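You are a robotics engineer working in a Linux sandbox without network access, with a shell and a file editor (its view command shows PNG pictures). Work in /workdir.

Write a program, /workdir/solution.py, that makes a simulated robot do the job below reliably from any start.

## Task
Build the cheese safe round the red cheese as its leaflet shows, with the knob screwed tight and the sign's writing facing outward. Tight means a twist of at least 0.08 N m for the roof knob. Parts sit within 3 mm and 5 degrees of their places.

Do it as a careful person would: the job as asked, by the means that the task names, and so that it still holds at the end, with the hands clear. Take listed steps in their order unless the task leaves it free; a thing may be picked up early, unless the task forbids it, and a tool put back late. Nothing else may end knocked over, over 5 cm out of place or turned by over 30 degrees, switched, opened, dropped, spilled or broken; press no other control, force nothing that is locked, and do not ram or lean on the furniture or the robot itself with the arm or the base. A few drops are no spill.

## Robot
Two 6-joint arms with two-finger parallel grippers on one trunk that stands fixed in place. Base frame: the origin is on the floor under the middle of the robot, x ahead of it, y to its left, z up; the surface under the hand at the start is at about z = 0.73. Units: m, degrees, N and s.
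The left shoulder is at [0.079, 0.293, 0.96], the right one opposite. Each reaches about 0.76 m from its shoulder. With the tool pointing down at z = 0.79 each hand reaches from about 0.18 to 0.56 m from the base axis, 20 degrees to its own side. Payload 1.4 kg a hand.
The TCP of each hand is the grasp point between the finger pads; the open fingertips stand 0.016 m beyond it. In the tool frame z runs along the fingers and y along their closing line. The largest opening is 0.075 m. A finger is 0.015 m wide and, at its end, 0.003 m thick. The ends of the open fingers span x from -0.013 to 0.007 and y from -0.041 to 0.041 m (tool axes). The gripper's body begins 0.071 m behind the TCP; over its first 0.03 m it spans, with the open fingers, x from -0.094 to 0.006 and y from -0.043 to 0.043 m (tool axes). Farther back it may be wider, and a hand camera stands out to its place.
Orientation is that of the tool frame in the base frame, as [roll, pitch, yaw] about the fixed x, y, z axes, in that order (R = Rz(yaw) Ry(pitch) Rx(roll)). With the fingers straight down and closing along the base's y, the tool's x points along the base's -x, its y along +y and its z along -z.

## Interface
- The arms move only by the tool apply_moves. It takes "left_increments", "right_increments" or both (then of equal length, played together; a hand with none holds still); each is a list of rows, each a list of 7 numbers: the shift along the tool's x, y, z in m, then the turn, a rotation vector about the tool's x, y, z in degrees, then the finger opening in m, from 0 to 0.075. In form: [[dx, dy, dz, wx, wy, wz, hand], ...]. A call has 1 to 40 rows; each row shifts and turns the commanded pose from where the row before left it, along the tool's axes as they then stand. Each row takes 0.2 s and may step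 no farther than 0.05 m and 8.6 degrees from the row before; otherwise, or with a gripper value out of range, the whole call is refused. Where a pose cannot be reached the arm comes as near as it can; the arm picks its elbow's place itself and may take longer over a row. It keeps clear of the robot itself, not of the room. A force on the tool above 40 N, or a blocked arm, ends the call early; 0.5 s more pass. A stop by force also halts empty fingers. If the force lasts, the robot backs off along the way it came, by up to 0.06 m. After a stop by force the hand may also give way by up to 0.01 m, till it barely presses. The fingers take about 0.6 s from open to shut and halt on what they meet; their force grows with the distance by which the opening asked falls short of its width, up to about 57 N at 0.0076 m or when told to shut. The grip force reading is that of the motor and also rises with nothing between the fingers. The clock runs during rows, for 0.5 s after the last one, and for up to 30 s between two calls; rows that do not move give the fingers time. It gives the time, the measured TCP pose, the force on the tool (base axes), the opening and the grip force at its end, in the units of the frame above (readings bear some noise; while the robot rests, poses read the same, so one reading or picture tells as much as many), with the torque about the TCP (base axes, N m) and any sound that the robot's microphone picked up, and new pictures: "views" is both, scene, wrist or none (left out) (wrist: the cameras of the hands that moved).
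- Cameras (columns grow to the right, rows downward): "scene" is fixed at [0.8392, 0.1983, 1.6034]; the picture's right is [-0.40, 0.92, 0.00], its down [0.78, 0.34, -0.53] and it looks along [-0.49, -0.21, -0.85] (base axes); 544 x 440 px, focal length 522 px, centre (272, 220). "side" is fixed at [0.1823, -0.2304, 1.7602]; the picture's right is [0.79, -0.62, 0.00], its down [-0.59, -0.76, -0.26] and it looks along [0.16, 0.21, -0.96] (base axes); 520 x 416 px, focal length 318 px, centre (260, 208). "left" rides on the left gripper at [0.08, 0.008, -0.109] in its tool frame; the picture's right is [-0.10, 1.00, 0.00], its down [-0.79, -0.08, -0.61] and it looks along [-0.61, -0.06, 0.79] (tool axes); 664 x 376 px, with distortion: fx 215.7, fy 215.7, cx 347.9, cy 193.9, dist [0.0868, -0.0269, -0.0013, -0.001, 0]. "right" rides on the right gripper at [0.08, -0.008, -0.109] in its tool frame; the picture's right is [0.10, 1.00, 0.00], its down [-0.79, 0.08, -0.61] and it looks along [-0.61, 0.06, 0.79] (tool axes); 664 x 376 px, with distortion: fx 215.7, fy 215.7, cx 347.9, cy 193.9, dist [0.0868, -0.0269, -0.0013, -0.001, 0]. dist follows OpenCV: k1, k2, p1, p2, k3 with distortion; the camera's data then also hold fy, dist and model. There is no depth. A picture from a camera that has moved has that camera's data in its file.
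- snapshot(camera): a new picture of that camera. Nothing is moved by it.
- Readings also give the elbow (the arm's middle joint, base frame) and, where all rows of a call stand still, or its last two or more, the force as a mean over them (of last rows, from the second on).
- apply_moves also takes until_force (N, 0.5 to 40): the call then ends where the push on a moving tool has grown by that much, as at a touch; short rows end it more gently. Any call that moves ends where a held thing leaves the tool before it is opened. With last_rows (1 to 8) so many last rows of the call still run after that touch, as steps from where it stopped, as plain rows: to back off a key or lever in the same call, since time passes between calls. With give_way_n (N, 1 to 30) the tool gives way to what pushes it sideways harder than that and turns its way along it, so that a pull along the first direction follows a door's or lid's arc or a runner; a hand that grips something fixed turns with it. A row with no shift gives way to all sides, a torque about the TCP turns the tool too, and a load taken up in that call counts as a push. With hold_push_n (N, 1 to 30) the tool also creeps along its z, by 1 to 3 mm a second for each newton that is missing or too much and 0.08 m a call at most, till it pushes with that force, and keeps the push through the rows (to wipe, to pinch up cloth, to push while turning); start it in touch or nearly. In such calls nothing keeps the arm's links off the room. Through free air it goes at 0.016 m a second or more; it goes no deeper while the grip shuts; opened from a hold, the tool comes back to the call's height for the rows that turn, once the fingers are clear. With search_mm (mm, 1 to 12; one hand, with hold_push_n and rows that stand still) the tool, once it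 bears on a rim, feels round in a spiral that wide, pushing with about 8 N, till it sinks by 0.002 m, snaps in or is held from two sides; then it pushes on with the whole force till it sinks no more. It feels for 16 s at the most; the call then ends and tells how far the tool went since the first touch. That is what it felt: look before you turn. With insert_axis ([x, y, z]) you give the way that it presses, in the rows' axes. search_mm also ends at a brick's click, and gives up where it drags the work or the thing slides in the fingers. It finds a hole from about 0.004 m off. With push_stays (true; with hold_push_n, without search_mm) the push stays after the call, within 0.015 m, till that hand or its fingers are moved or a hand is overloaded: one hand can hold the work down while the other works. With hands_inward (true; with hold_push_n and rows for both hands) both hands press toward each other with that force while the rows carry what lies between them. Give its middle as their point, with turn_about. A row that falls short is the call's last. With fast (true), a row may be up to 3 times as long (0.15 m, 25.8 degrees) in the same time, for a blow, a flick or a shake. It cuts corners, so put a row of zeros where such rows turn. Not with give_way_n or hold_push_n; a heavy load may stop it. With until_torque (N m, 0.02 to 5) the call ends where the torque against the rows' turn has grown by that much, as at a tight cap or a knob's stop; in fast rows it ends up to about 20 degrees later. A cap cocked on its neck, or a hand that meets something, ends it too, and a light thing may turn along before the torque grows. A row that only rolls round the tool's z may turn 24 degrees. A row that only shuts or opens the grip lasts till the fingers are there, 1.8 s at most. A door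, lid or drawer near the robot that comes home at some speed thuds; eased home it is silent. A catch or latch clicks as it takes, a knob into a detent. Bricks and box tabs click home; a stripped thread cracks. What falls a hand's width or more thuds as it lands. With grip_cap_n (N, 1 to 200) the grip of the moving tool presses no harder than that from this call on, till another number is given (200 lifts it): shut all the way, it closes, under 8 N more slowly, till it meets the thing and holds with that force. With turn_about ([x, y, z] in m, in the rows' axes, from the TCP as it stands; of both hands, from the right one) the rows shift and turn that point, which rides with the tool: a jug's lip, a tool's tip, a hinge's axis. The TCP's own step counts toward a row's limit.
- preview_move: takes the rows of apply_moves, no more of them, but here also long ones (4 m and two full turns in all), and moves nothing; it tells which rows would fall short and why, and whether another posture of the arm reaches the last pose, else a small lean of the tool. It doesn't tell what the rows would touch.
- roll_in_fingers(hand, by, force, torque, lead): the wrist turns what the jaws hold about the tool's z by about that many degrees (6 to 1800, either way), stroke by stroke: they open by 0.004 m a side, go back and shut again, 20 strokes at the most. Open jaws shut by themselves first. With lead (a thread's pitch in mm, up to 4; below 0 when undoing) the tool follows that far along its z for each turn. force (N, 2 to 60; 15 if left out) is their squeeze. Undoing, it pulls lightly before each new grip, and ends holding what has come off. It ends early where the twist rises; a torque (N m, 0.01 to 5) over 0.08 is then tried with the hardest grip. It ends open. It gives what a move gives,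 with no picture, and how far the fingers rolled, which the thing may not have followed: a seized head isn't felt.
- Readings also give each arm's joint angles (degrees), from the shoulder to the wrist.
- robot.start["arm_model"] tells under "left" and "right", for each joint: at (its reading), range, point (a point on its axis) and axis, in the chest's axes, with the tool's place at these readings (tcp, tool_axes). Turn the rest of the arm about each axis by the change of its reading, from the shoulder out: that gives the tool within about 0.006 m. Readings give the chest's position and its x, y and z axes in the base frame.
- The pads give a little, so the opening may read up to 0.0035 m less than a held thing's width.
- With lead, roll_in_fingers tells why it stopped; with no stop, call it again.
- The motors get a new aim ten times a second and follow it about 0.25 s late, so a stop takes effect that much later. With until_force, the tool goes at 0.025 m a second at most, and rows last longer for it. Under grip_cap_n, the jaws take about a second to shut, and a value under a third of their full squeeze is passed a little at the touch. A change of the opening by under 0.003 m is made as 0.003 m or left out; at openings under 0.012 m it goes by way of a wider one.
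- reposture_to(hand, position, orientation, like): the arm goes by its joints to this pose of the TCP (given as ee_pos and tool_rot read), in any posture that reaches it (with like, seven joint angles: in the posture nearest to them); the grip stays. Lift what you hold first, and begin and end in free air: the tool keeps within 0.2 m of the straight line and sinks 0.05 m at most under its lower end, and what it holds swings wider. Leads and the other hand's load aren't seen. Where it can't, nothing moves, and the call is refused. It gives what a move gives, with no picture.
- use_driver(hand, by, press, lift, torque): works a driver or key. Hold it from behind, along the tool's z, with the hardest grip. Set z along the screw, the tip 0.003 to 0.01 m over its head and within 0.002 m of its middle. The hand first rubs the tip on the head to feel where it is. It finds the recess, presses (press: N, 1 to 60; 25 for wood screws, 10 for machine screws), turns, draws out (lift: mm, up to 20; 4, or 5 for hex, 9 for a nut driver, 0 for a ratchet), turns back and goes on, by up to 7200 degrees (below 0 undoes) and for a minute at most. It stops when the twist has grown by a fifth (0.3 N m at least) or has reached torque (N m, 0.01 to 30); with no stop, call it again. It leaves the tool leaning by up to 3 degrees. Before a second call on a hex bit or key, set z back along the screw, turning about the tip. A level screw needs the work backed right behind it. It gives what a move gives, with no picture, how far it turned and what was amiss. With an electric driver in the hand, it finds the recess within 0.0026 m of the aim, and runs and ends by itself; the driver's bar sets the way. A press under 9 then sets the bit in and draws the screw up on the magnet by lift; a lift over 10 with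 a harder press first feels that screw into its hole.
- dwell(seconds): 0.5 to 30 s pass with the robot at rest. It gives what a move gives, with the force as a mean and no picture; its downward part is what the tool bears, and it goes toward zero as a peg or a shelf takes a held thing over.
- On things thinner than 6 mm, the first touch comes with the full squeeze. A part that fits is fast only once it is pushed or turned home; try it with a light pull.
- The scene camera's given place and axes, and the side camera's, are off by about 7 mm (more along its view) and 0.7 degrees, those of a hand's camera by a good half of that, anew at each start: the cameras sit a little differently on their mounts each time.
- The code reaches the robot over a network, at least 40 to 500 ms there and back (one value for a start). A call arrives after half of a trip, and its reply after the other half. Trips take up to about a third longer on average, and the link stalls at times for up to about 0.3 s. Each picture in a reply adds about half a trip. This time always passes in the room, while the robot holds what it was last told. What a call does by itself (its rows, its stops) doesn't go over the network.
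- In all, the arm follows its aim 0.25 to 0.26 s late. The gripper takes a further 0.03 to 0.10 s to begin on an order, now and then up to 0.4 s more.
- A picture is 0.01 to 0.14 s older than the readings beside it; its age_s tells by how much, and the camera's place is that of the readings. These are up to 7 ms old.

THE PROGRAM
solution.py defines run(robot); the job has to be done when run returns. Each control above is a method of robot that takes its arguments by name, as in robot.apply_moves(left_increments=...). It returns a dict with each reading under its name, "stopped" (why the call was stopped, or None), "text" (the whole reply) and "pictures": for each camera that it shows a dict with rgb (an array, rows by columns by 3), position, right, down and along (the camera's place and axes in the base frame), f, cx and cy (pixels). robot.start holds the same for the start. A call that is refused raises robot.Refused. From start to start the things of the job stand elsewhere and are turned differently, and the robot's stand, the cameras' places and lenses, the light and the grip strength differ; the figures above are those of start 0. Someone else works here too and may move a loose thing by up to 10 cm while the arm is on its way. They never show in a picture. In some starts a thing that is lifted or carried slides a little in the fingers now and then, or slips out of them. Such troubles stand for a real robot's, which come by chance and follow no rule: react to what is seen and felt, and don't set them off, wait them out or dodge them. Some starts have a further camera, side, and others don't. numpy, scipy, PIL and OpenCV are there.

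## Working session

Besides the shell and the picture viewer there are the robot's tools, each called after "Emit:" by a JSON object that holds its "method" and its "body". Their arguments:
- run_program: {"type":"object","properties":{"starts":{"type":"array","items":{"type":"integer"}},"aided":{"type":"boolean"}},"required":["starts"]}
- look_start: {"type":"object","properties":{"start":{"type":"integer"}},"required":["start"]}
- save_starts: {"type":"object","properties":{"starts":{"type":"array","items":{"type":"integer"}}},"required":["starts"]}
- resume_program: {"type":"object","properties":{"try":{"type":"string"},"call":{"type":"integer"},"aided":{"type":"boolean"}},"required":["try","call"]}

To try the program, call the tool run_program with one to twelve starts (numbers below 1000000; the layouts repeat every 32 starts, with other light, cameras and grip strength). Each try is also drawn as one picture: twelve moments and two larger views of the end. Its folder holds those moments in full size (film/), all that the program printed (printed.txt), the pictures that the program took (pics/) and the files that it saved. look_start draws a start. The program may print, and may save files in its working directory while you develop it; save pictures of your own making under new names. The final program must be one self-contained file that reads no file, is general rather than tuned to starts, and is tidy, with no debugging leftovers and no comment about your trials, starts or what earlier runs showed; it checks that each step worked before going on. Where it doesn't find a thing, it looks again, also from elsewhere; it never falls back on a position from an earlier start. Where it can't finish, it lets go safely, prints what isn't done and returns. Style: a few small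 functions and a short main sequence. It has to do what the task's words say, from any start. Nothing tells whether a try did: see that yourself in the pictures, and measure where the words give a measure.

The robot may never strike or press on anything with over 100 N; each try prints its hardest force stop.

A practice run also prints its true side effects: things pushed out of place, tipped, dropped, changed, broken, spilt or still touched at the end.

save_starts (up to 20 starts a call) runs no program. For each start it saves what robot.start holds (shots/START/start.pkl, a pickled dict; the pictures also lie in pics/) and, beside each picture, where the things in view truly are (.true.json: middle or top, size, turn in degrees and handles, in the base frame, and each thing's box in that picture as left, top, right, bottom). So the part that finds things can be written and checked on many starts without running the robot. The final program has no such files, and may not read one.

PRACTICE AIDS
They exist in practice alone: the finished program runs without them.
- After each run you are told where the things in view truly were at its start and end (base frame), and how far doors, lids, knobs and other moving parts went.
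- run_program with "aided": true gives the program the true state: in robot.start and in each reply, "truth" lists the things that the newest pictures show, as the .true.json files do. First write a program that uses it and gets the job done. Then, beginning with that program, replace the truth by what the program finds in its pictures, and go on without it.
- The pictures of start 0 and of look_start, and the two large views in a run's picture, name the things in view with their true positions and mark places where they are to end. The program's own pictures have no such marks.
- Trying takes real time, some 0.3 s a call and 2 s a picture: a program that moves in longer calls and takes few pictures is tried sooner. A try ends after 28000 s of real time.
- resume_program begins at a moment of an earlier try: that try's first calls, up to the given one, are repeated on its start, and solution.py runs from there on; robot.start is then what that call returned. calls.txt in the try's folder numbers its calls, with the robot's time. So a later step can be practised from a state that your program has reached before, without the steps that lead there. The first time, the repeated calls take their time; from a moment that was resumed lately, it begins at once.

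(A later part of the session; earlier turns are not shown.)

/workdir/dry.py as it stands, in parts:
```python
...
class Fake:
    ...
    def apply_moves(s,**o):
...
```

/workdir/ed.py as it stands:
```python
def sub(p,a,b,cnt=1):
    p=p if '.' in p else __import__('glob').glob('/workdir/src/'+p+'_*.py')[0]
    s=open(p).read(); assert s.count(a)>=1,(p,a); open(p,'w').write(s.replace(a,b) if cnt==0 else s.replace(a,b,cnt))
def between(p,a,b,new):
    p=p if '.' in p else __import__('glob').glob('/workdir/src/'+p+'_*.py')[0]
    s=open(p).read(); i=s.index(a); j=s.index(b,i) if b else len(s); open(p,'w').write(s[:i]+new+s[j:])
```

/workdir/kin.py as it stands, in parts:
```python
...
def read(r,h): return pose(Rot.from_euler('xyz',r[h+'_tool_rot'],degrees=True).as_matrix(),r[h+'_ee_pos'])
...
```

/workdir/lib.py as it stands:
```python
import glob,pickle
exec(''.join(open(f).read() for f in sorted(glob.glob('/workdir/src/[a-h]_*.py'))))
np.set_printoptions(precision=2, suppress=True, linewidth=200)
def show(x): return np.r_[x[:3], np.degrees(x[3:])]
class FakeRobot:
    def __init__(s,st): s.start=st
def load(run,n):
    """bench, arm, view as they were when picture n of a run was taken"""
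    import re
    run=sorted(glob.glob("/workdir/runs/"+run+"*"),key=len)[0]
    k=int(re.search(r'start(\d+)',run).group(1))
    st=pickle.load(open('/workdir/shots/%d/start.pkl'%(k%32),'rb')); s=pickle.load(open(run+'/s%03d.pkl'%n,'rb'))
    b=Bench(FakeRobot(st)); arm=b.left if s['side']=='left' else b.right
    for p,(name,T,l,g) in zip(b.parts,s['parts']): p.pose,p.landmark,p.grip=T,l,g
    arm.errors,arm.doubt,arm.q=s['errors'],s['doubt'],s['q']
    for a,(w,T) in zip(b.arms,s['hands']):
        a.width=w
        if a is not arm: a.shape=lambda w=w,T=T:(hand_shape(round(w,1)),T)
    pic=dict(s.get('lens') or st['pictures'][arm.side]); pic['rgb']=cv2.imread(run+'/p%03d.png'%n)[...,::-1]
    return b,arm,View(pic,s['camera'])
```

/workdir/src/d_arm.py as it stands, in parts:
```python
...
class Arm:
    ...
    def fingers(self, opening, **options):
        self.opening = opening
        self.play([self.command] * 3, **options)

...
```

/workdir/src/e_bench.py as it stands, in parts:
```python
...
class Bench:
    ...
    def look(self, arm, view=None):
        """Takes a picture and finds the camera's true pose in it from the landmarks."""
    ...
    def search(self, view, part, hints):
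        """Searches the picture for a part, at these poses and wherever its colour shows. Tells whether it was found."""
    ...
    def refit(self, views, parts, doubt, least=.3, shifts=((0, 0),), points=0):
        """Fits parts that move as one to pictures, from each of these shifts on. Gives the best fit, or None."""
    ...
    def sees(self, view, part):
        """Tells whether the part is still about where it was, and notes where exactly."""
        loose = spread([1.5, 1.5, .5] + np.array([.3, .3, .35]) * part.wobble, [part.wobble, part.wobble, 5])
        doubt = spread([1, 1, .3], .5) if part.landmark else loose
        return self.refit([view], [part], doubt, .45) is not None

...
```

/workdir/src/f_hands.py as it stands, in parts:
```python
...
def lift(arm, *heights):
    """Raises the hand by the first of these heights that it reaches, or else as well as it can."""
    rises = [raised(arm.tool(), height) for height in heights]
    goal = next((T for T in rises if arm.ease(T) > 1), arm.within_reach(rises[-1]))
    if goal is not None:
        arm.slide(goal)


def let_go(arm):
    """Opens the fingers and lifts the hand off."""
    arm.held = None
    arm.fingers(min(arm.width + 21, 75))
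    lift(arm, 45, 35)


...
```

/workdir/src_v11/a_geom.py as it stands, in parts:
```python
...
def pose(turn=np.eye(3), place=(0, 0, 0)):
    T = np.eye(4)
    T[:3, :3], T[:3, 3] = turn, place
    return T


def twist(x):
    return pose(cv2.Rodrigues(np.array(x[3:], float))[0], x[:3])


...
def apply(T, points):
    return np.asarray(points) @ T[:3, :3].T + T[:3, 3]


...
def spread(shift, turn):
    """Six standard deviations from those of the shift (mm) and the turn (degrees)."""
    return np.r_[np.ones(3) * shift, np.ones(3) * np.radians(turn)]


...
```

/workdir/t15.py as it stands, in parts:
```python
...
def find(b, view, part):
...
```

Emit:
{"method": "resume_program", "body": {"try": "037_start156", "call": 698, "aided": true}}

```text
start 156: the program ran to its end; ended at 1409 s after 5 calls; force stops 0; side effects: none; picture: runs/039_start156/film.png
truly, at the start (base frame, m): corner post middle [0.505, 0.185, 0.802], turned -90.0 degrees; corner post middle [0.505, 0.127, 0.802], turned 0.0 degrees; corner post middle [0.505, 0.069, 0.802], turned -90.0 degrees; corner post middle [0.505, 0.011, 0.802], turned -180.0 degrees; fly screen middle [0.265, 0.13, 0.79], turned -90.0 degrees; fly screen middle [0.311, 0.13, 0.79], turned -90.0 degrees; fly screen middle [0.357, 0.13, 0.79], turned -90.0 degrees; fly screen middle [0.403, 0.13, 0.79], turned -90.0 degrees; cheese dish middle [0.29, -0.275, 0.75], turned -90.0 degrees; waxed cheese truckle middle [0.306, -0.469, 0.751], turned -1.0 degrees; cheese safe roof middle [0.465, -0.34, 0.763], turned -90.0 degrees; slate sign middle [0.26, -0.005, 0.765], turned -90.0 degrees; roof knob middle [0.246, -0.192, 0.755], turned 78.0 degrees; cheese safe base middle [0.425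, -0.122, 0.754], turned -90.0 degrees; green work board middle [0.39, -0.11, 0.745], turned -90.0 degrees; cheese safe leaflet middle [0.707, -0.161, 0.863], turned -99.0 degrees
truly, at the end (base frame, m): corner post middle [0.498, -0.06, 0.808], turned 180.0 degrees; corner post middle [0.373, -0.184, 0.808], turned 0.0 degrees; corner post middle [0.374, -0.06, 0.808], turned -90.0 degrees; corner post middle [0.497, -0.185, 0.808], turned 89.0 degrees; fly screen middle [0.373, -0.121, 0.811], turned -91.0 degrees; fly screen middle [0.436, -0.06, 0.811], turned -1.0 degrees; fly screen middle [0.435, -0.184, 0.811], turned 179.0 degrees; fly screen middle [0.497, -0.123, 0.811], turned -91.0 degrees; cheese dish middle [0.436, -0.123, 0.774], turned -93.0 degrees; waxed cheese truckle middle [0.435, -0.123, 0.789], turned 28.0 degrees; cheese safe roof middle [0.435, -0.122, 0.871], turned -91.0 degrees; slate sign middle [0.347, -0.121, 0.771], turned -89.0 degrees; roof knob middle [0.435, -0.122, 0.886], turned 76.0 degrees; green work board middle [0.39, -0.11, 0.745], turned -90.0 degrees; cheese safe base middle [0.425, -0.122, 0.754], turned -90.0 degrees; red napkin middle [0.615, 0.398, 0.747], its own corners [[0.594, 0.502, 0.731], [0.522, 0.385, 0.735], [0.606, 0.254, 0.756], [0.717, 0.454, 0.731]], 35% lying open
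[ 0.338  -0.1131  0.795 ] [170.3, 50.6, 169.8] 0.0507 50.8 [-0.5, 0.6, 3.5] ([0.347, -0.121, 0.771], 0)
[ 0.3381 -0.1139  0.7948] [170.5, 50.5, 169.9] 0.0538 0.0 [-0.4, -0.9, 1.1] ([0.347, -0.121, 0.771], 0)
[ 0.3377 -0.114   0.7943] [170.3, 50.2, 169.9] 0.0577 0.1 [0.5, -0.5, 1.4] ([0.347, -0.121, 0.771], 0)
[ 0.3376 -0.1138  0.7943] [170.3, 50.2, 169.9] 0.0619 0.0 [0.3, -0.3, 0.3] ([0.347, -0.121, 0.771], 0)
[ 0.3374 -0.1135  0.7945] [170.3, 50.2, 169.9] 0.0658 0.1 [-0.2, 0.3, 0.2] ([0.347, -0.121, 0.771], 0)
[ 0.3376 -0.1139  0.7944] [170.4, 50.2, 170.0] 0.0718 0.1 [-0.5, 0.2, 1.1] ([0.347, -0.121, 0.771], 0)
```

```bash
cd /workdir && cat > solution.py <<'E'
import numpy as np
def t(n,r):
    s=[x for x in r['truth'] if 'sign' in x['name']]
    print(n,np.round(r['right_ee_pos'],4),r['right_grip_width'],r['right_grip_force'],s and (s[0]['centre'],s[0]['tilt']))
def run(robot):
    def f(w,n=3,**k): return robot.apply_moves(right_increments=[[0,0,0,0,0,0,w]]*n,views='wrist',**k)
    for k in range(4):
        f(.0547); t('gentle',f(.0717)); t(' shut',f(0))
    for k in range(5):
        t('fast',f(.0717)); t(' shut',f(0))
E
```

```text
(no output)
```

Emit:
{"method": "resume_program", "body": {"try": "037_start156", "call": 698, "aided": true}}

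```text
start 156: the program ran to its end; ended at 1436 s after 22 calls; force stops 0; side effects: safe sign is still touched; picture: runs/040_start156/film.png
truly, at the start (base frame, m): corner post middle [0.505, 0.185, 0.802], turned -90.0 degrees; corner post middle [0.505, 0.127, 0.802], turned 0.0 degrees; corner post middle [0.505, 0.069, 0.802], turned -90.0 degrees; corner post middle [0.505, 0.011, 0.802], turned -180.0 degrees; fly screen middle [0.265, 0.13, 0.79], turned -90.0 degrees; fly screen middle [0.311, 0.13, 0.79], turned -90.0 degrees; fly screen middle [0.357, 0.13, 0.79], turned -90.0 degrees; fly screen middle [0.403, 0.13, 0.79], turned -90.0 degrees; cheese dish middle [0.29, -0.275, 0.75], turned -90.0 degrees; waxed cheese truckle middle [0.306, -0.469, 0.751], turned -1.0 degrees; cheese safe roof middle [0.465, -0.34, 0.763], turned -90.0 degrees; slate sign middle [0.26, -0.005, 0.765], turned -90.0 degrees; roof knob middle [0.246, -0.192, 0.755], turned 78.0 degrees; cheese safe base middle [0.425, -0.122, 0.754], turned -90.0 degrees; green work board middle [0.39, -0.11, 0.745], turned -90.0 degrees; cheese safe leaflet middle [0.707, -0.161, 0.863], turned -99.0 degrees
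truly, at the end (base frame, m): corner post middle [0.498, -0.061, 0.808], turned -180.0 degrees; corner post middle [0.373, -0.184, 0.808], turned 0.0 degrees; corner post middle [0.374, -0.06, 0.808], turned -90.0 degrees; corner post middle [0.497, -0.185, 0.808], turned 90.0 degrees; fly screen middle [0.373, -0.121, 0.811], turned -91.0 degrees; fly screen middle [0.436, -0.06, 0.811], turned -1.0 degrees; fly screen middle [0.435, -0.184, 0.811], turned 179.0 degrees; fly screen middle [0.497, -0.123, 0.811], turned -91.0 degrees; cheese dish middle [0.436, -0.123, 0.774], turned -93.0 degrees; waxed cheese truckle middle [0.435, -0.123, 0.789], turned 28.0 degrees; cheese safe roof middle [0.435, -0.122, 0.871], turned -91.0 degrees; slate sign middle [0.346, -0.123, 0.771], turned -90.0 degrees; roof knob middle [0.435, -0.122, 0.886], turned 76.0 degrees; green work board middle [0.39, -0.11, 0.745], turned -90.0 degrees; cheese safe base middle [0.425, -0.122, 0.754], turned -90.0 degrees; red napkin middle [0.615, 0.398, 0.747], its own corners [[0.594, 0.502, 0.731], [0.522, 0.385, 0.735], [0.606, 0.254, 0.756], [0.717, 0.454, 0.731]], 35% lying open
gentle [ 0.3377 -0.114   0.7943] 0.0718 0.1 ([0.347, -0.121, 0.771], 0)
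 shut [ 0.3377 -0.114   0.7941] 0.051 51.7 ([0.346, -0.121, 0.771], 0)
gentle [ 0.3375 -0.1137  0.7941] 0.072 0.1 ([0.346, -0.121, 0.771], 0)
 shut [ 0.3375 -0.1138  0.7941] 0.051 51.1 ([0.346, -0.122, 0.771], 0)
gentle [ 0.3377 -0.1143  0.794 ] 0.072 0.2 ([0.346, -0.122, 0.771], 0)
 shut [ 0.3376 -0.1142  0.7939] 0.051 50.9 ([0.346, -0.122, 0.771], 0)
gentle [ 0.3374 -0.114   0.7939] 0.072 0.0 ([0.346, -0.122, 0.771], 0)
 shut [ 0.3375 -0.1143  0.7938] 0.051 51.5 ([0.346, -0.122, 0.771], 0)
fast [ 0.3374 -0.1142  0.7938] 0.072 0.1 ([0.346, -0.122, 0.771], 0)
 shut [ 0.3375 -0.1143  0.7938] 0.051 50.5 ([0.346, -0.122, 0.771], 0)
fast [ 0.3374 -0.1142  0.7937] 0.072 0.1 ([0.346, -0.122, 0.771], 0)
 shut [ 0.337  -0.1145  0.7933] 0.051 50.9 ([0.346, -0.122, 0.771], 0)
fast [ 0.3371 -0.1149  0.7933] 0.072 0.0 ([0.346, -0.122, 0.771], 0)
 shut [ 0.3364 -0.1148  0.7926] 0.051 50.5 ([0.347, -0.122, 0.771], 0)
fast [ 0.3369 -0.1148  0.7929] 0.072 0.1 ([0.346, -0.122, 0.771], 0)
 shut [ 0.3364 -0.115   0.7925] 0.0512 51.2 ([0.346, -0.123, 0.771], 0)
fast [ 0.3365 -0.1149  0.7927] 0.072 0.0 ([0.346, -0.123, 0.771], 0)
 shut [ 0.3359 -0.1153  0.7925] 0.0512 50.8 ([0.346, -0.123, 0.771], 0)
```

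```bash
cd /workdir && python3 - <<'E'
import re,glob,collections,numpy as np
M=collections.defaultdict(list)
for f in sorted(glob.glob('runs/03[2-7]_*/dev.log')):
    L=open(f).read().split('\n'); seq=[]
    for i,l in enumerate(L):
        if '] settled' in l:
            m=re.search(r'm ([\d.]+) n (\d+)',L[i-1]); seq.append('%s/%s'%m.groups())
            if ' None ' not in l or len(seq)==3 or 'trouble' in L[i+1]:
                name=l.split()[2]
                if len(seq)>1: print(f[5:-8],l.split()[0],name,*seq,l[l.find('true-'):])
                else: M[name].append((float(m[1]),int(m[2])))
                seq=[]
for k,v in M.items():
    v=np.array(v); print(k,len(v),'match',np.percentile(v[:,0],[0,2,10,50]),'n',np.percentile(v[:,1],[0,2,10,50]))
E
```

```text
036_start60 [111] post 0.21/292 0.22/175 0.21/118 true-believed [ 28.  -56.9 -31.2] yaw -65.0 tilt 91
037_start156 [702] sign 0.14/116 0.08/93 0.39/24 true-believed [ 1.2 -1.3  4. ] yaw -90.0 tilt 9
dish 45 match [0.87   0.8788 0.894  0.93  ] n [218. 218. 223. 230.]
cheese 56 match [0.59  0.611 0.655 0.76 ] n [42.  47.7 59.5 67. ]
post 176 match [0.48 0.52 0.66 0.75] n [211.  221.5 238.  270.5]
screen 176 match [0.65  0.725 0.795 0.865] n [28.  29.  44.5 99.5]
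roof 44 match [0.71   0.7186 0.76   0.795 ] n [460.  460.  466.6 506. ]
knob 44 match [0.65  0.693 0.75  0.835] n [107.   108.72 113.   142.5 ]
sign 42 match [0.34   0.3564 0.411  0.545 ] n [ 55.    64.84  78.1  135.  ]
```

```bash
cd /workdir && export OMP_NUM_THREADS=1 && python3 - <<'E'
from ed import *
between('f','    doubt = spread(.6, .4) if depth','    rise = apply(','''    doubt = spread(.6, .4) if depth >= DEEP else spread([1.5, 1.5, 3 if depth else .5], 1.5)
    part.pose = bench.base.pose @ seat
    fit = bench.refit(pictures, [part], doubt, .3 if depth >= DEEP else .4)
    log('settled', part.name, fit and fit.match, show(gap(bench.base.pose @ seat, part.pose)), off(part))
''')
between('f','def let_go(','    lift(arm, 45, 35)','''def let_go(arm):
    """Opens the fingers, at first only a little so as not to flick the part, and lifts the hand off."""
    arm.held = None
    for opening in arm.width + np.array([4, 21]):
        arm.fingers(min(opening, 75))
''')
E
cat > t5.py <<'E'
from lib import *
import lib
lib.off=lambda p:''
lib.log=print
for w in (2,4,6):
  for n in (154,156):
    b,arm,v=load('037_start156',n); v=b.look(arm,v); s=b.sign; s.wobble=w
    home=b.base.pose@at(-89,0,18); s.pose=None; s.landmark=False
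    if b.search(v,s,[home]): print(w,n,show(gap(home,s.pose)),apply(s.pose,s.middle)-apply(home,s.middle),b.sees(v,s))
E
python3 t5.py
```

```text
search sign merit 0.80 False
search sign merit 0.80 False
search sign merit 0.80 False
search sign merit 0.80 False
search sign merit 0.80 False
search sign merit 0.83 (array([-86.89,   0.88,  11.76]), np.float64(10.009563508120062), '')
6 156 [ 2.2   1.6  -6.22  5.49 -8.36 -6.88] [-1.26 -0.39 -6.57] True
```

```bash
cd /workdir && export OMP_NUM_THREADS=1 && cat > t5.py <<'E'
from lib import *
import lib
lib.off=lambda p:''
lib.log=print
for w in (2,):
  for n in (154,156):
   for a in (-9,9,6):
    b,arm,v=load('037_start156',n); v=b.look(arm,v); s=b.sign; s.wobble=w
    home=b.base.pose@at(-89,0,18); s.pose=None; s.landmark=False
    h=home@twist([0,0,26*np.radians(abs(a)),np.radians(a),0,0])
    if b.search(v,s,[h]): print(w,n,a,show(gap(home,s.pose)),apply(s.pose,s.middle)-apply(home,s.middle),b.sees(v,s))
E
python3 t5.py
```

```text
search sign merit 0.80 False
search sign merit 0.80 False
search sign merit 0.80 False
search sign merit 0.80 False
search sign merit 0.80 False
search sign merit 0.80 False
```

```bash
cd /workdir && awk '/===== screen 2/{f=1} f{print; n++} n>75{exit}' runs/037_start156/dev.log | grep -v 'picture\|   step' | cut -c1-170; for s in 129 131 133 135 137 139 141 144 147 152 159; do ./sm.sh 037_start$s | grep -E '!!|T-[0-9][0-9]| [0-9][0-9] .* s0|R-?[3-9]' | grep -v screwing | sed "s/^/$s /" | cut -c1-200; done
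```

```text
[294] ===== screen 2 call 294 real 601
[294] grip screen left [  0. -18.  88.] lean 65 head -90 -0 merit 27
[294] travel right spare 0.0 2
[295] right 2 rows  tool [ -38.56 -279.56  160.77] lag [ 1.7  -2.89  0.75] F [-3.2  2.1 -0.2] w 0.3 t 575.3
[295] travel left spare 0.0 17
[296] left 17 rows  tool [-75.91 234.85 144.29] lag [2.42 0.85 3.03] F [0.3 0.3 1.7] w 27.0 t 580.1
[297] left 1 rows {'views': 'wrist'} tool [-76.05 234.86 144.31] lag [2.32 0.85 3.03] F [1.2 0.  1.5] w 27.0 t 580.9
[297]    fit 74 look m 0.73 n 573 [ 0.59  0.73  0.33  0.02 -0.08  0.14]
[297]    fit 74 refit:screen m 0.96 n 71 [ 0.2   0.39 -0.02  0.12  0.04  0.2 ]
[297] hover screen [ 0.29  0.3  -0.06  0.12  0.04  0.2 ] true-believed [-0.2 -0.4  0. ] yaw -90.0 tilt 0
[298] left 6 rows  tool [-76.78 235.08 103.71] lag [1.05 0.79 2.58] F [0.7 0.9 0.6] w 27.0 t 583.4
[299] left 9 rows  tool [-79.23 234.6  101.24] lag [-1.43  0.31  0.09] F [-0.2 -0.3 -0.1] w 27.0 t 585.8
[300] left 1 rows {'views': 'wrist'} tool [-79.22 234.49 101.25] lag [-1.15  0.15  0.07] F [-0.4  0.1 -0.3] w 27.0 t 586.6
[300]    fit 75 look m 0.75 n 719 [ 0.13 -0.12  1.03 -0.07 -0.25  0.03]
[301] left 9 rows  tool [-77.35 233.88  99.94] lag [-0.8  -0.16 -0.92] F [-0.7 -0.7 -0.4] w 27.0 t 589.4
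[302] left 3 rows {'grip_cap_n': 200} tool [-76.99 233.31 100.13] lag [-0.4  -0.66 -0.72] F [ 1.2 -0.1 -0.2] w 6.0 t 590.9
[302] gripped screen 6.0
[303] left 1 rows {'views': 'wrist'} tool [-77.02 233.23 100.16] lag [-0.4  -0.66 -0.72] F [0.6 0.4 0.5] w 6.0 t 591.7
[303]    fit 76 look m 0.74 n 747 [ 0.98 -0.15 -0.55 -0.08 -0.26 -0.01]
[304] left 6 rows  tool [-78.21 233.18 132.72] lag [-0.95 -0.52 -3.26] F [ 0.6 -0.1 -2. ] w 6.0 t 594.0
[305] left 1 rows {'views': 'wrist'} tool [-78.2  233.12 132.65] lag [-0.95 -0.52 -3.36] F [ 0.9  1.4 -2.2] w 6.0 t 594.8
[305]    fit 77 look m 0.72 n 509 [-0.9   0.18  0.81  0.05  0.08 -0.09]
[305]    follow 77 screen m 0.96 [ 0.02 -0.88  0.59 -0.04  0.07  0.05] true-believed [-0.1  0.  -0.8] yaw -90.0 tilt 0 0.96/130 0.89/126 0.86/113 0.88/101 0.96/147 0.90/1
[305] travel left spare 0.0 33
[306] left 33 rows  tool [ 17.29 -61.63 241.84] lag [0.74 1.42 1.26] F [ 2.8 -4.9  1.4] w 6.0 t 604.4
[307] left 1 rows  tool [ 17.79 -61.4  240.94] lag [-0.18  0.8   1.67] F [-0.7  4.7 -0.5] w 6.0 t 605.2
[308] left 9 rows  tool [ 18.85 -62.22 233.31] lag [ 0.82 -0.19 -6.04] F [-0.1  0.8 -1.2] w 6.0 t 607.7
[309] left 1 rows {'views': 'wrist'} tool [ 18.86 -62.23 233.5 ] lag [ 0.6  -0.12 -4.95] F [-0.4  0.7 -0.6] w 6.0 t 608.5
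[309]    fit 78 look m 0.73 n 52 [ 0.57  0.34  1.16 -0.1   0.06  0.07]
[309]    fit 78 refit:base m 0.72 n 77 [ 2.93  0.29  0.   -0.   -0.    0.36]
[310] right 1 rows {'views': 'wrist'} tool [ -38.45 -280.38  161.25] lag [ 1.8  -3.79  1.25] F [-0.2  0.7 -1.1] w 0.3 t 609.5
[310]    fit 79 look m 0.67 n 681 [-1.03  0.4  -0.81  0.04  0.36 -0.13]
[310]    fit 79 look m 0.67 n 675 [-1.07  0.76 -0.83  0.1   0.36 -0.11]
[310]    fit 79 watch m 0.71 n 606 [-0.75 -0.64  0.6   0.07 -0.01 -0.4 ]
[310]    follow 78 screen m 0.82 [ 4.02  0.47 -1.45  0.06 -1.58 -0.14] true-believed [-3.  -1.7 -0.4] yaw -1.0 tilt 2 0.82/255 0.82/254 0.75/248 0.71/243 0.82/252 0.82/25
[310] trouble the left arm cannot reach
[311] left 3 rows  tool [ 18.86 -62.34 233.7 ] lag [ 0.6  -0.22 -4.75] F [-0.9  1.  -0.6] w 6.0 t 612.1
[312] left 4 rows  tool [ 18.4  -62.49 257.46] lag [-0.76  0.08  2.28] F [-4.5  9.3 -2.8] w 6.0 t 613.5
[313] left 9 rows  tool [ 19.03 -64.18 259.85] lag [-0.15 -1.51  4.65] F [ 2.6 -5.8  0.9] w 6.0 t 616.0
[313] travel left spare 0.0 31
[314] left 31 rows  tool [-77.57 237.22 142.24] lag [0.13 2.08 0.86] F [ 0.2 -0.1  0.7] w 6.0 t 623.6
[315] left 1 rows  tool [-76.95 237.13 140.04] lag [ 0.68  2.02 -0.31] F [-0.4  0.2  1.1] w 6.0 t 624.5
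[316] left 9 rows  tool [-77.7  235.57 139.1 ] lag [-0.14  0.41 -1.17] F [ 1.3 -0.4 -0.6] w 6.0 t 626.9
[317] left 1 rows {'views': 'wrist'} tool [-77.71 235.58 139.17] lag [-0.17  0.39 -0.97] F [1.3 1.3 0.5] w 6.0 t 627.7
[317]    fit 80 look m 0.70 n 520 [ 0.59  0.84  1.7   0.14 -0.73  0.19]
[317]    fit 80 refit:base m 0.69 n 379 [-0.47 -0.06 -0.   -0.    0.    0.1 ]
[318] right 1 rows {'views': 'wrist'} tool [ -37.81 -280.33  161.21] lag [ 2.   -3.99  1.35] F [-1.   1.3 -0.2] w 0.3 t 629.0
[318]    fit 81 look m 0.67 n 693 [-0.34  0.19  0.13  0.05  0.06  0.09]
[318]    fit 81 look m 0.67 n 694 [-0.39  0.31  0.15  0.08  0.07  0.1 ]
[318]    fit 81 watch m 0.71 n 611 [-0.52 -0.51  0.3   0.08 -0.02 -0.47]
[318]    follow 80 screen m 0.90 [ 0.01  0.84  0.45 -0.02 -0.15  0.55] true-believed [-0.2  0.  -0.2] yaw -89.0 tilt 0 0.90/188 0.90/188 0.73/175 0.70/170 0.89/188 0.87/1
[319] left 13 rows  tool [-76.69 234.49 122.88] lag [ 1.06  0.46 -0.2 ] F [0.3 0.  1. ] w 6.0 t 633.4
[320] left 2 rows  tool [-77.99 234.16 118.81] lag [ 0.96 -0.11  0.95] F [0.3 0.3 1.2] w 6.0 t 634.4
[321] left 2 rows  tool [-78.28 235.09 114.2 ] lag [1.06 0.35 1.33] F [-2.6 -1.   1.4] w 6.0 t 635.5
[322] left 2 rows  tool [-78.62 234.41 108.46] lag [ 0.68 -0.33  0.64] F [-0.9  0.3  1. ] w 6.0 t 636.5
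[323] left 2 rows  tool [-78.43 234.72 100.76] lag [ 0.86 -0.06  0.27] F [ 0.1 -0.5  1.7] w 6.0 t 637.5
[324] left 3 rows  tool [-77.66 232.65  99.42] lag [ 1.54 -2.1  10.26] F [-0.8  1.7  6.2] w 6.0 t 638.8
[324] sink [  1.09  -3.61 -18.12  -1.11  -0.51  -0.34] level -29 true-believed [-0.9  1.3  1.1] yaw -90.0 tilt 0
[325] left 9 rows  tool [-77.39 232.07  99.64] lag [ 4.91 -6.77 12.32] F [ 0.2 -0.3  3.5] w 6.0 t 641.2
[325] press [ 0.7  -4.38  0.18 -1.24 -0.11 -0.17]
[325] tried -0.9 true-believed [0.2 2.  1. ] yaw -90.0 tilt 0
[326] left 2 rows  tool [-77.32 232.45 100.13] lag [ 1.36 -0.71  3.07] F [-1.  -0.5  2. ] w 6.0 t 642.2
129 cheese@74 1 2 1 s0.6(0.5 -2. 0.1) tb[-1. 0.2 0.4]t0 !!@110 the cheese is not seated; 0 s0.7(0.7 0.1 0.1) tb[-0.3 0.6 0.4]t0
129 post 1@143 R0.1 15 -0 s0.8(-0.0 0.6 0.0) tb[-0.7 0.3 0.7]t0
129 post 2@182 R0.9 15 0 s0.6(0.3 -0.0 -0.1) tb[-0.4 1.1 0.9]t0
129 screen 3@355 R-0.0 95 -1 s0.8(-0.0 -0.2 -0.1) tb[0.2 0.2 0.1]t0
133 screen 2@279 R-1.1 95 95 95 -2 s0.9(0.7 -0.1 -0.1) tb[0.6 0.5 0.2]t0
133 screen 3@325 R-0.0 94 -2 s0.8(-0.0 -0.2 -0.3) tb[0.9 0.3 0.3]t0
135 post 2@111 F40:-3.8 R4.6 0 s0.6(0.0 -0.1 -0.1) tb[-0. 0.6 0.9]t0
135 screen 3@278 R0.1 95 -1 s0.8(0.0 -0.2 0.0) tb[-0.2 -0.2 -0. ]t0
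137 knob@413 !!@419 the knob is not where it was; -0 s0.8(0.1 -0.3 0.5) tb[0.2 0.7 -0.5]t0
139 drawing the base near@70 !!@81 the fingertip does not go into the socket;
139 cheese@102 2 1 1 s0.7(-0.1 -1.6 0.2) tb[-1.3 0.1 0.3]t0 !!@139 the cheese is not seated; 1 s0.6(-0.7 -0.0 0.1) tb[-0.6 0.7 0.3]t0
141 post 1@86 R0.3 15 -0 s0.8(-0.2 0.1 0.2) tb[-0.4 -0.1 0.5]t0
141 post 3@161 F53:-4.2 R5.1 -0 s0.8(0.2 -0.2 -0.1) tb[0.2 -0.2 0.9]t0
141 screen 1@226 R-0.7 94 -1 s0.9(0.5 -0.1 0.2) tb[-0.1 1. -0.2]t0
141 screen 2@265 R-0.1 94 -2 s0.8(-0.1 0.5 -0.0) tb[-0.2 -0.4 0.1]t0
141 screen 3@303 R-0.3 95 -2 s0.8(0. -0.2 0.0) tb[0.5 -0.7 -0. ]t0
144 post 2@127 R0.0 15 14 -1 s0.6(-0.4 0.5 -0.2) tb[-0.5 1.6 1. ]t0
147 post 2@122 R0.4 14 14 15 14 -0 s0.6(-0.3 -0.1 -0.0) tb[0.3 0.5 0.8]t0
147 screen 1@240 R-0.9 94 96 94 -2 s0.7(0.3 -0.0 -0.1) tb[-0.1 1.5 0.1]t0
147 screen 2@287 R-0.2 94 -2 s0.7(0.2 0.3 -0.2) tb[0.4 0.3 0.3]t0
147 screen 3@325 R-0.1 95 4 F85:-5.7 R0.4 95 94 94 -1 s0.8(0.0 0.2 -0.1) tb[2. -0.5 0.1]t0
152 post 1@67 R1.1 14 -1 s0.8(0.9 0.1 0.0) tb[-0.5 0.2 0.7]t0
152 screen 3@275 R-0.9 95 95 95 -2 s0.8(-0.0 -0.0 0.1) tb[-1.1 -0.1 -0.2]t0
152 screen 4@322 R-1.0 94 -2 s0.9(0.7 -0.3 -0.0) tb[0.5 0.1 0. ]t0
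159 cheese@80 !!@87 the cheese is not where it was; 1 s0.6(0.2 0.0 0.1) tb[0. 0.5 0.4]t0
159 post 2@155 R0.8 15 15 0 s0.6(-0.1 -0.2 -0.) tb[-0.3 1. 0.7]t0
159 screen 1@261 R-0.0 95 96 -1 s0.7(0.0 -0.1 0.0) tb[0.9 -1.4 -0.1]t0
159 screen 3@338 R-0.6 94 93 94 -2 s0.8(0.0 -0.1 0.0) tb[1.4 -0.3 -0.1]t0
```

```bash
cd /workdir && ls && wc -l src/*.py && cat build.sh
```

```text
G.json
H.json
X.pkl
__pycache__
ba.py
ba_frames.pkl
ba_poses.pkl
baf.py
body.py
body2.py
build.sh
ce.py
ch.pkl
chv.pkl
ck.py
d1.txt
d2.txt
dr.sh
dry.py
dry_patch.py
e1.py
e2.py
e3.py
e4.py
e5.py
e6.py
e7.py
e8.py
ed.py
errs.pkl
final_v1.py
fv.py
geo.py
hl.sh
kin.py
lg.sh
lib.py
mont.py
mv.py
mv2.py
o.py
pics
plan.py
plot.py
pv.py
reach.py
res.sh
runs
sg.py
shape.py
shots
sl.py
sm.sh
solution.py
src
src_old
src_v10
src_v11
src_v4
src_v5
src_v6
src_v7
src_v8
src_v9
start0
t1.py
t10.py
t11.py
t12.py
t13.py
t14.py
t15.py
t16.py
t17.py
t18.py
t19.py
t2.py
t20.py
t21.py
t22.py
t23.py
t24.py
t25.py
t26.py
t27.py
t28.py
t29.py
t3.py
t30.py
t31.py
t32.py
t33.py
t34.py
t35.py
t36.py
t37.py
t38.py
t39.py
t4.py
t40.py
t41.py
t42.py
t43.py
t44.py
t45.py
t46.py
t5.py
t6.py
t7.py
t8.py
t9.py
tr.py
unused.py
v
vis.py
x1.py
x2.py
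  187 src/a_geom.py
   71 src/b_kit.py
  165 src/c_vision.py
  271 src/d_arm.py
  117 src/dev.py
  220 src/e_bench.py
  300 src/f_hands.py
  242 src/g_steps.py
   32 src/h_main.py
 1605 total
#!/bin/bash
# usage: build.sh [experiment file | final]
cd /workdir
if [ "$1" = final ]; then cat src/[a-h]_*.py | grep -v '^ *log(' > solution.py
else cat src/[a-h]_*.py $1 src/dev.py > solution.py; fi
python3 -m py_compile solution.py && wc -l solution.py
```

```bash
cd /workdir && cat src/a_geom.py src/b_kit.py
```

```text
"""Builds the cheese safe: dish, cheese, posts, screens, roof, knob and sign, in the leaflet's order.

Lengths are in mm. The board frame has its origin on the table under the middle of the base's ring,
x away from the robot and z up. The hand cameras are located by fitting the edges of a model of the
kit to their pictures, and every fit also refines a model of that arm's errors.
"""
from contextlib import suppress
from functools import lru_cache
from itertools import accumulate, product

import cv2
import numpy as np
from numpy.linalg import inv, norm
from scipy.ndimage import gaussian_filter1d
from scipy.spatial.transform import Rotation


class Failed(Exception):
    """A step could not be done."""


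class Stopped(Failed):
    """The robot ended a move early."""


class Awkward(Failed):
    """No grip takes a part from where it lies to where it is wanted."""


# ---------------------------------------------------------------- poses

DOWN = np.array([0, 0, -1.])


def pose(turn=np.eye(3), place=(0, 0, 0)):
    T = np.eye(4)
    T[:3, :3], T[:3, 3] = turn, place
    return T


def twist(x):
    return pose(cv2.Rodrigues(np.array(x[3:], float))[0], x[:3])


def untwist(T):
    return np.r_[T[:3, 3], Rotation.from_matrix(T[:3, :3]).as_rotvec()]


def at(x=0, y=0, z=0, yaw=0):
    return twist([x, y, z, 0, 0, np.radians(yaw)])


def aim(place, heading=0, lean=0):
    """Tool pose with the fingers leaning from straight down toward the heading."""
    return at(*place, heading) @ tipped(180 - lean)


def gap(A, B):
    """Shift and turn, in the common axes, that take pose A to pose B."""
    return np.r_[B[:3, 3] - A[:3, 3], Rotation.from_matrix(B[:3, :3] @ A[:3, :3].T).as_rotvec()]


def nudged(T, step):
    return pose(twist(step)[:3, :3] @ T[:3, :3], T[:3, 3] + step[:3])


def raised(T, height):
    return at(z=height) @ T


def tipped(angle):
    return twist([0, 0, 0, 0, np.radians(angle), 0])


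def tilt(T):
    return np.degrees(np.arccos(np.clip(T[2, 2], -1, 1)))


def heading_of(tool):
    return np.degrees(np.arctan2(-tool[0, 1], tool[1, 1]))


def apply(T, points):
    return np.asarray(points) @ T[:3, :3].T + T[:3, 3]


def cross(a, b):
    return a[..., [1, 2, 0]] * b[..., [2, 0, 1]] - a[..., [2, 0, 1]] * b[..., [1, 2, 0]]


def unit(v):
    return v / np.maximum(norm(v, axis=-1, keepdims=True), 1e-12)


def slope(f, x, steps):
    """Jacobian of f at x by forward differences."""
    here = f(x)
    return np.stack([(f(x + d) - here) / d.sum() for d in np.diag(steps)], -1)


def spread(shift, turn):
    """Six standard deviations from those of the shift (mm) and the turn (degrees)."""
    return np.r_[np.ones(3) * shift, np.ones(3) * np.radians(turn)]


def flat(shift, turn):
    """As spread, for a thing that can only slide and turn on the table."""
    return spread([shift, shift, .01], [.01, .01, turn])


# ---------------------------------------------------------------- shapes

class Solid:
    """Convex solid between two polygons. edges: 'all', the 'outline', the 'top' ones or 'none' show in pictures."""

    def __init__(self, low, high, colour, edges='all'):
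        low, high = np.array(low, float), np.array(high, float)
        n = len(low)
        k = np.arange(n)
        after = (k + 1) % n
        self.corners, self.colour = np.vstack([low, high]), np.array(colour, float)
        self.middle = self.corners.mean(0)
        self.radius = norm(self.corners - self.middle, axis=1).max()
        normals = np.vstack([np.cross(high[after] - low, high - low[after]),
                             np.cross(low, low[after]).sum(0), np.cross(high, high[after]).sum(0)])
        faces = np.vstack([(low + high + low[after] + high[after]) / 4, low.mean(0), high.mean(0)])
        self.normals = unit(normals * np.sign(((faces - self.middle) * normals).sum(1))[:, None])
        self.offsets = (self.normals * faces).sum(1)
        table = np.r_[np.c_[k + n, after + n, k, 0 * k + n + 1], np.c_[k, after, k, 0 * k + n],
                      np.c_[after, after + n, k, after]]
        self.edges, self.creased = table[:{'top': n, 'none': 0}.get(edges)], edges != 'outline'
        rims = self.corners[table[::1 + n // 8, :2]]
        self.outline = np.vstack([np.linspace(a, b, int(norm(b - a) / 6) + 2) for a, b in rims])


def box(x0, x1, y0, y1, z0, z1, colour, edges='all'):
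    outline = [(x0, y0), (x1, y0), (x1, y1), (x0, y1)]
    return Solid([(*p, z0) for p in outline], [(*p, z1) for p in outline], colour, edges)


def block(x, y, half_x, half_y, z0, z1, colour, edges='all'):
    return box(x - half_x, x + half_x, y - half_y, y + half_y, z0, z1, colour, edges)


def drum(r0, r1, z0, z1, colour, x=0, y=0, edges='all'):
    n = 32 if r0 > 8 else 16
    a = np.arange(n) * 2 * np.pi / n
    ring = np.c_[np.cos(a), np.sin(a), 0 * a] * (1 + (np.pi / n) ** 2 / 3)
    return Solid(ring * r0 + [x, y, z0], ring * r1 + [x, y, z1], colour, edges)


def cast(scene, eye, rays):
    """First hits of rays on a list of (solids, pose): distance, index in the list, normal, colour."""
    count = len(rays)
    depth, which = np.full(count, np.inf), np.full(count, -1)
    normal, colour = np.zeros((count, 3)), np.tile(UNKNOWN, (count, 1))
    for index, (solids, T) in enumerate(scene):
        start, ways = apply(inv(T), eye), rays @ T[:3, :3]
        for solid in solids:
            to = solid.middle - start
            along = ways @ to
            i = np.flatnonzero((to @ to - along ** 2 < solid.radius ** 2) & (along - solid.radius < depth))
            if not len(i):
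                continue
            rate = ways[i] @ solid.normals.T + 1e-12
            cut = (solid.offsets - solid.normals @ start) / rate
            entries = np.where(rate < 0, cut, -np.inf)
            entry = entries.max(1)
            hit = (entry > 30) & (entry < np.minimum(depth[i], np.where(rate > 0, cut, np.inf).min(1)))
            i = i[hit]
            depth[i], which[i], colour[i] = entry[hit], index, solid.colour
            normal[i] = solid.normals[entries[hit].argmax(1)] @ T[:3, :3].T
    return depth, which, normal, colour * (.72 + .28 * np.clip(normal[:, 2:], -.5, 1)) ** 1.3


def clearance(ours, theirs, least=25):
    """Distance between two lists of (solids, pose), if it is under least; below 0 where they cut each other."""
    for scene, other in ((ours, theirs), (theirs, ours)):
        points = np.vstack([apply(T, solid.outline) for solids, T in other for solid in solids])
        low, high = points.min(0), points.max(0)
        for solids, T in scene:
            for solid in solids:
                middle, reach = apply(T, solid.middle), solid.radius + max(least, 0)
                if norm(middle - np.clip(middle, low, high)) < reach:
                    near = points[((points - middle) ** 2).sum(1) < reach ** 2] - T[:3, 3]
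                    least = (near @ (T[:3, :3] @ solid.normals.T) - solid.offsets).max(1).min(initial=least)
    return least

# ---------------------------------------------------------------- the kit

GREEN, WALNUT, PINE, LIME = (92, 130, 92), (128, 85, 65), (200, 150, 90), (215, 210, 195)
CHINA, WAX, SLATE, STEEL = (215, 213, 208), (150, 50, 44), (60, 60, 64), (170, 170, 170)
TABLE, HOLE, MESH, UNKNOWN = (200, 168, 120), (30, 20, 15), (120, 105, 85), (170., 155., 135.)
GROOVE = (100, 72, 38)

BOARD_TOP, BASE_TOP, POST_LENGTH, TENON, PITCH = 10, 34, 95, 15, 62
POST_TOP = BASE_TOP + POST_LENGTH
CORNERS = [(1, -1), (1, 1), (-1, -1), (-1, 1)]
POST_RACK = [(133, 180), (307, -90), (249, 0), (191, -90)]  # y and turn of each post in its rack on the board

BENCH = [box(-240, 500, -550, 700, -20, 0, TABLE, 'none'), box(-207.4, 116.8, -317.2, 341.7, 0, 10, GREEN),
         block(70.1, 220, 18, 105, 10, 27.8, PINE), block(-101, 252, 86, 65, 10, 30, PINE),
         block(-175, 117, 10, 32, 10, 22, PINE)]
BASE = [box(-101, 80, -80, 80, 10, 34, WALNUT), drum(43.5, 43.5, 34, 39, WALNUT),
        block(-89, 0, 3.2, 27, 33, 34.05, HOLE, 'top'),
        *[block(PITCH * a, PITCH * b, 7.5, 7.5, 33, 34.05, HOLE, 'top') for a, b in CORNERS]]
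DISH = [drum(36.5, 38, 0, 20, CHINA), drum(33.8, 33.8, 19, 20.05, (125, 123, 120), edges='top')]
CHEESE = [drum(28, 28, 6, 35, WAX, edges='outline'), drum(23, 28, 0, 6, WAX, edges='none'),
          drum(28, 23, 35, 41, WAX, edges='top')]
POST = [box(-12, 6, -12, 6, 0, 95, PINE), box(6, 12, -12, -4.2, 0, 95, PINE), box(-12, -4.2, 6, 12, 0, 95, PINE),
        box(4.2, 12, 4.2, 12, 0, 95, PINE), drum(4, 4, 95, 101.5, PINE, -1, -1), block(0, 0, 7, 7, -15, 0, PINE),
        box(6, 11.7, -4.2, 4.2, 0, 94, GROOVE, 'none'), box(-4.2, 4.2, 6, 11.7, 0, 94, GROOVE, 'none')]
SCREEN = [block(0, 0, 3.5, 55, 80.5, 94, LIME), block(0, 0, 3.5, 55, 0, 13.5, LIME),
          block(0, -48.2, 3.5, 6.8, 13.5, 80.5, LIME), block(0, 48.2, 3.5, 6.8, 13.5, 80.5, LIME),
          block(0, 0, .4, 42, 13, 81, MESH, 'none')]
ROOF = [block(0, 0, 80, 80, 0, 12, WALNUT), drum(2.5, 2.5, 12, 25, STEEL),
        *[drum(4.8, 4.8, 11, 12.05, HOLE, 63 * a, 63 * b, 'top') for a, b in CORNERS]]
KNOB = [drum(9, 9.5, 0, 17, PINE), drum(16, 16, 17, 26, PINE), drum(16, 12, 26, 30, PINE)]
SIGN = [block(0, 0, 2.5, 26, 0, 46, SLATE)]

# Sections of a finger in the tool frame: z, back x, front x, inner y, outer y.
FINGER = [(16, -4.2, 5.2, 0, 2.6), (9, -12.1, 5.6, 0, 4), (-9.4, -27.6, 5.1, .5, 7.3),
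          (-51.9, -65.4, 6, 3.3, 23.9), (-63, -70, 7.5, 1.8, 23.7)]
PALM = [box(-94, 8, -50, 50, -101, -60, SLATE, 'none'), drum(32, 32, -230, -101, SLATE, -44, 0, 'none'),
        box(77, 100, -19, 19, -131, -108, SLATE, 'none'), box(-20, 80, -12, 12, -128, -116, SLATE, 'none')]


@lru_cache(None)
def hand_shape(opening):
    solids = list(PALM)
    for side in (-1, 1):
        cuts = [[(x, side * (opening / 2 + y), z) for x, y in zip((x0, x1, x1, x0), (y0, y0, y1, y1))]
                for z, x0, x1, y0, y1 in FINGER]
        solids += [Solid(a, b, SLATE) for a, b in zip(cuts, cuts[1:])]
    return solids


class Part:
    """A thing on the bench. While held, pose follows the hand by grip; a landmark helps to locate the cameras.

    weight and squeeze are in N. rests are the ways in which it can lie, and wobble is how far (degrees) off them.
    source is the pose from which it was last taken, sunk how deep it stood in a holder there, goal where it was
    to go, slack how far it may sit off its seat, and beside the shift from the seat that puts it on the rim.
    tried lists the arms and tool poses that were set to take it.
    """

    def __init__(self, name, solids, place=None, weight=0, squeeze=200, rests=(at(),), wobble=2, sunk=0, slack=3.5,
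                 beside=(-7, 0)):
        self.name, self.solids, self.pose, self.weight, self.squeeze = name, solids, place, weight, squeeze
        self.rests, self.wobble, self.sunk, self.slack, self.beside = rests, wobble, sunk, slack, beside
        self.landmark, self.source, self.goal, self.grip, self.width = place is not None, place, None, None, None
        self.tried = []
        self.corners = np.vstack([solid.corners for solid in solids])
        self.middle = (self.corners.min(0) + self.corners.max(0)) / 2

    def resting(self, turn, x, y, z):
        """Its pose, turned like this, with its middle over x, y and its lowest point at z."""
        return at(*[x, y] - apply(turn, self.middle)[:2], z - apply(turn, self.corners)[:, 2].min()) @ turn
```

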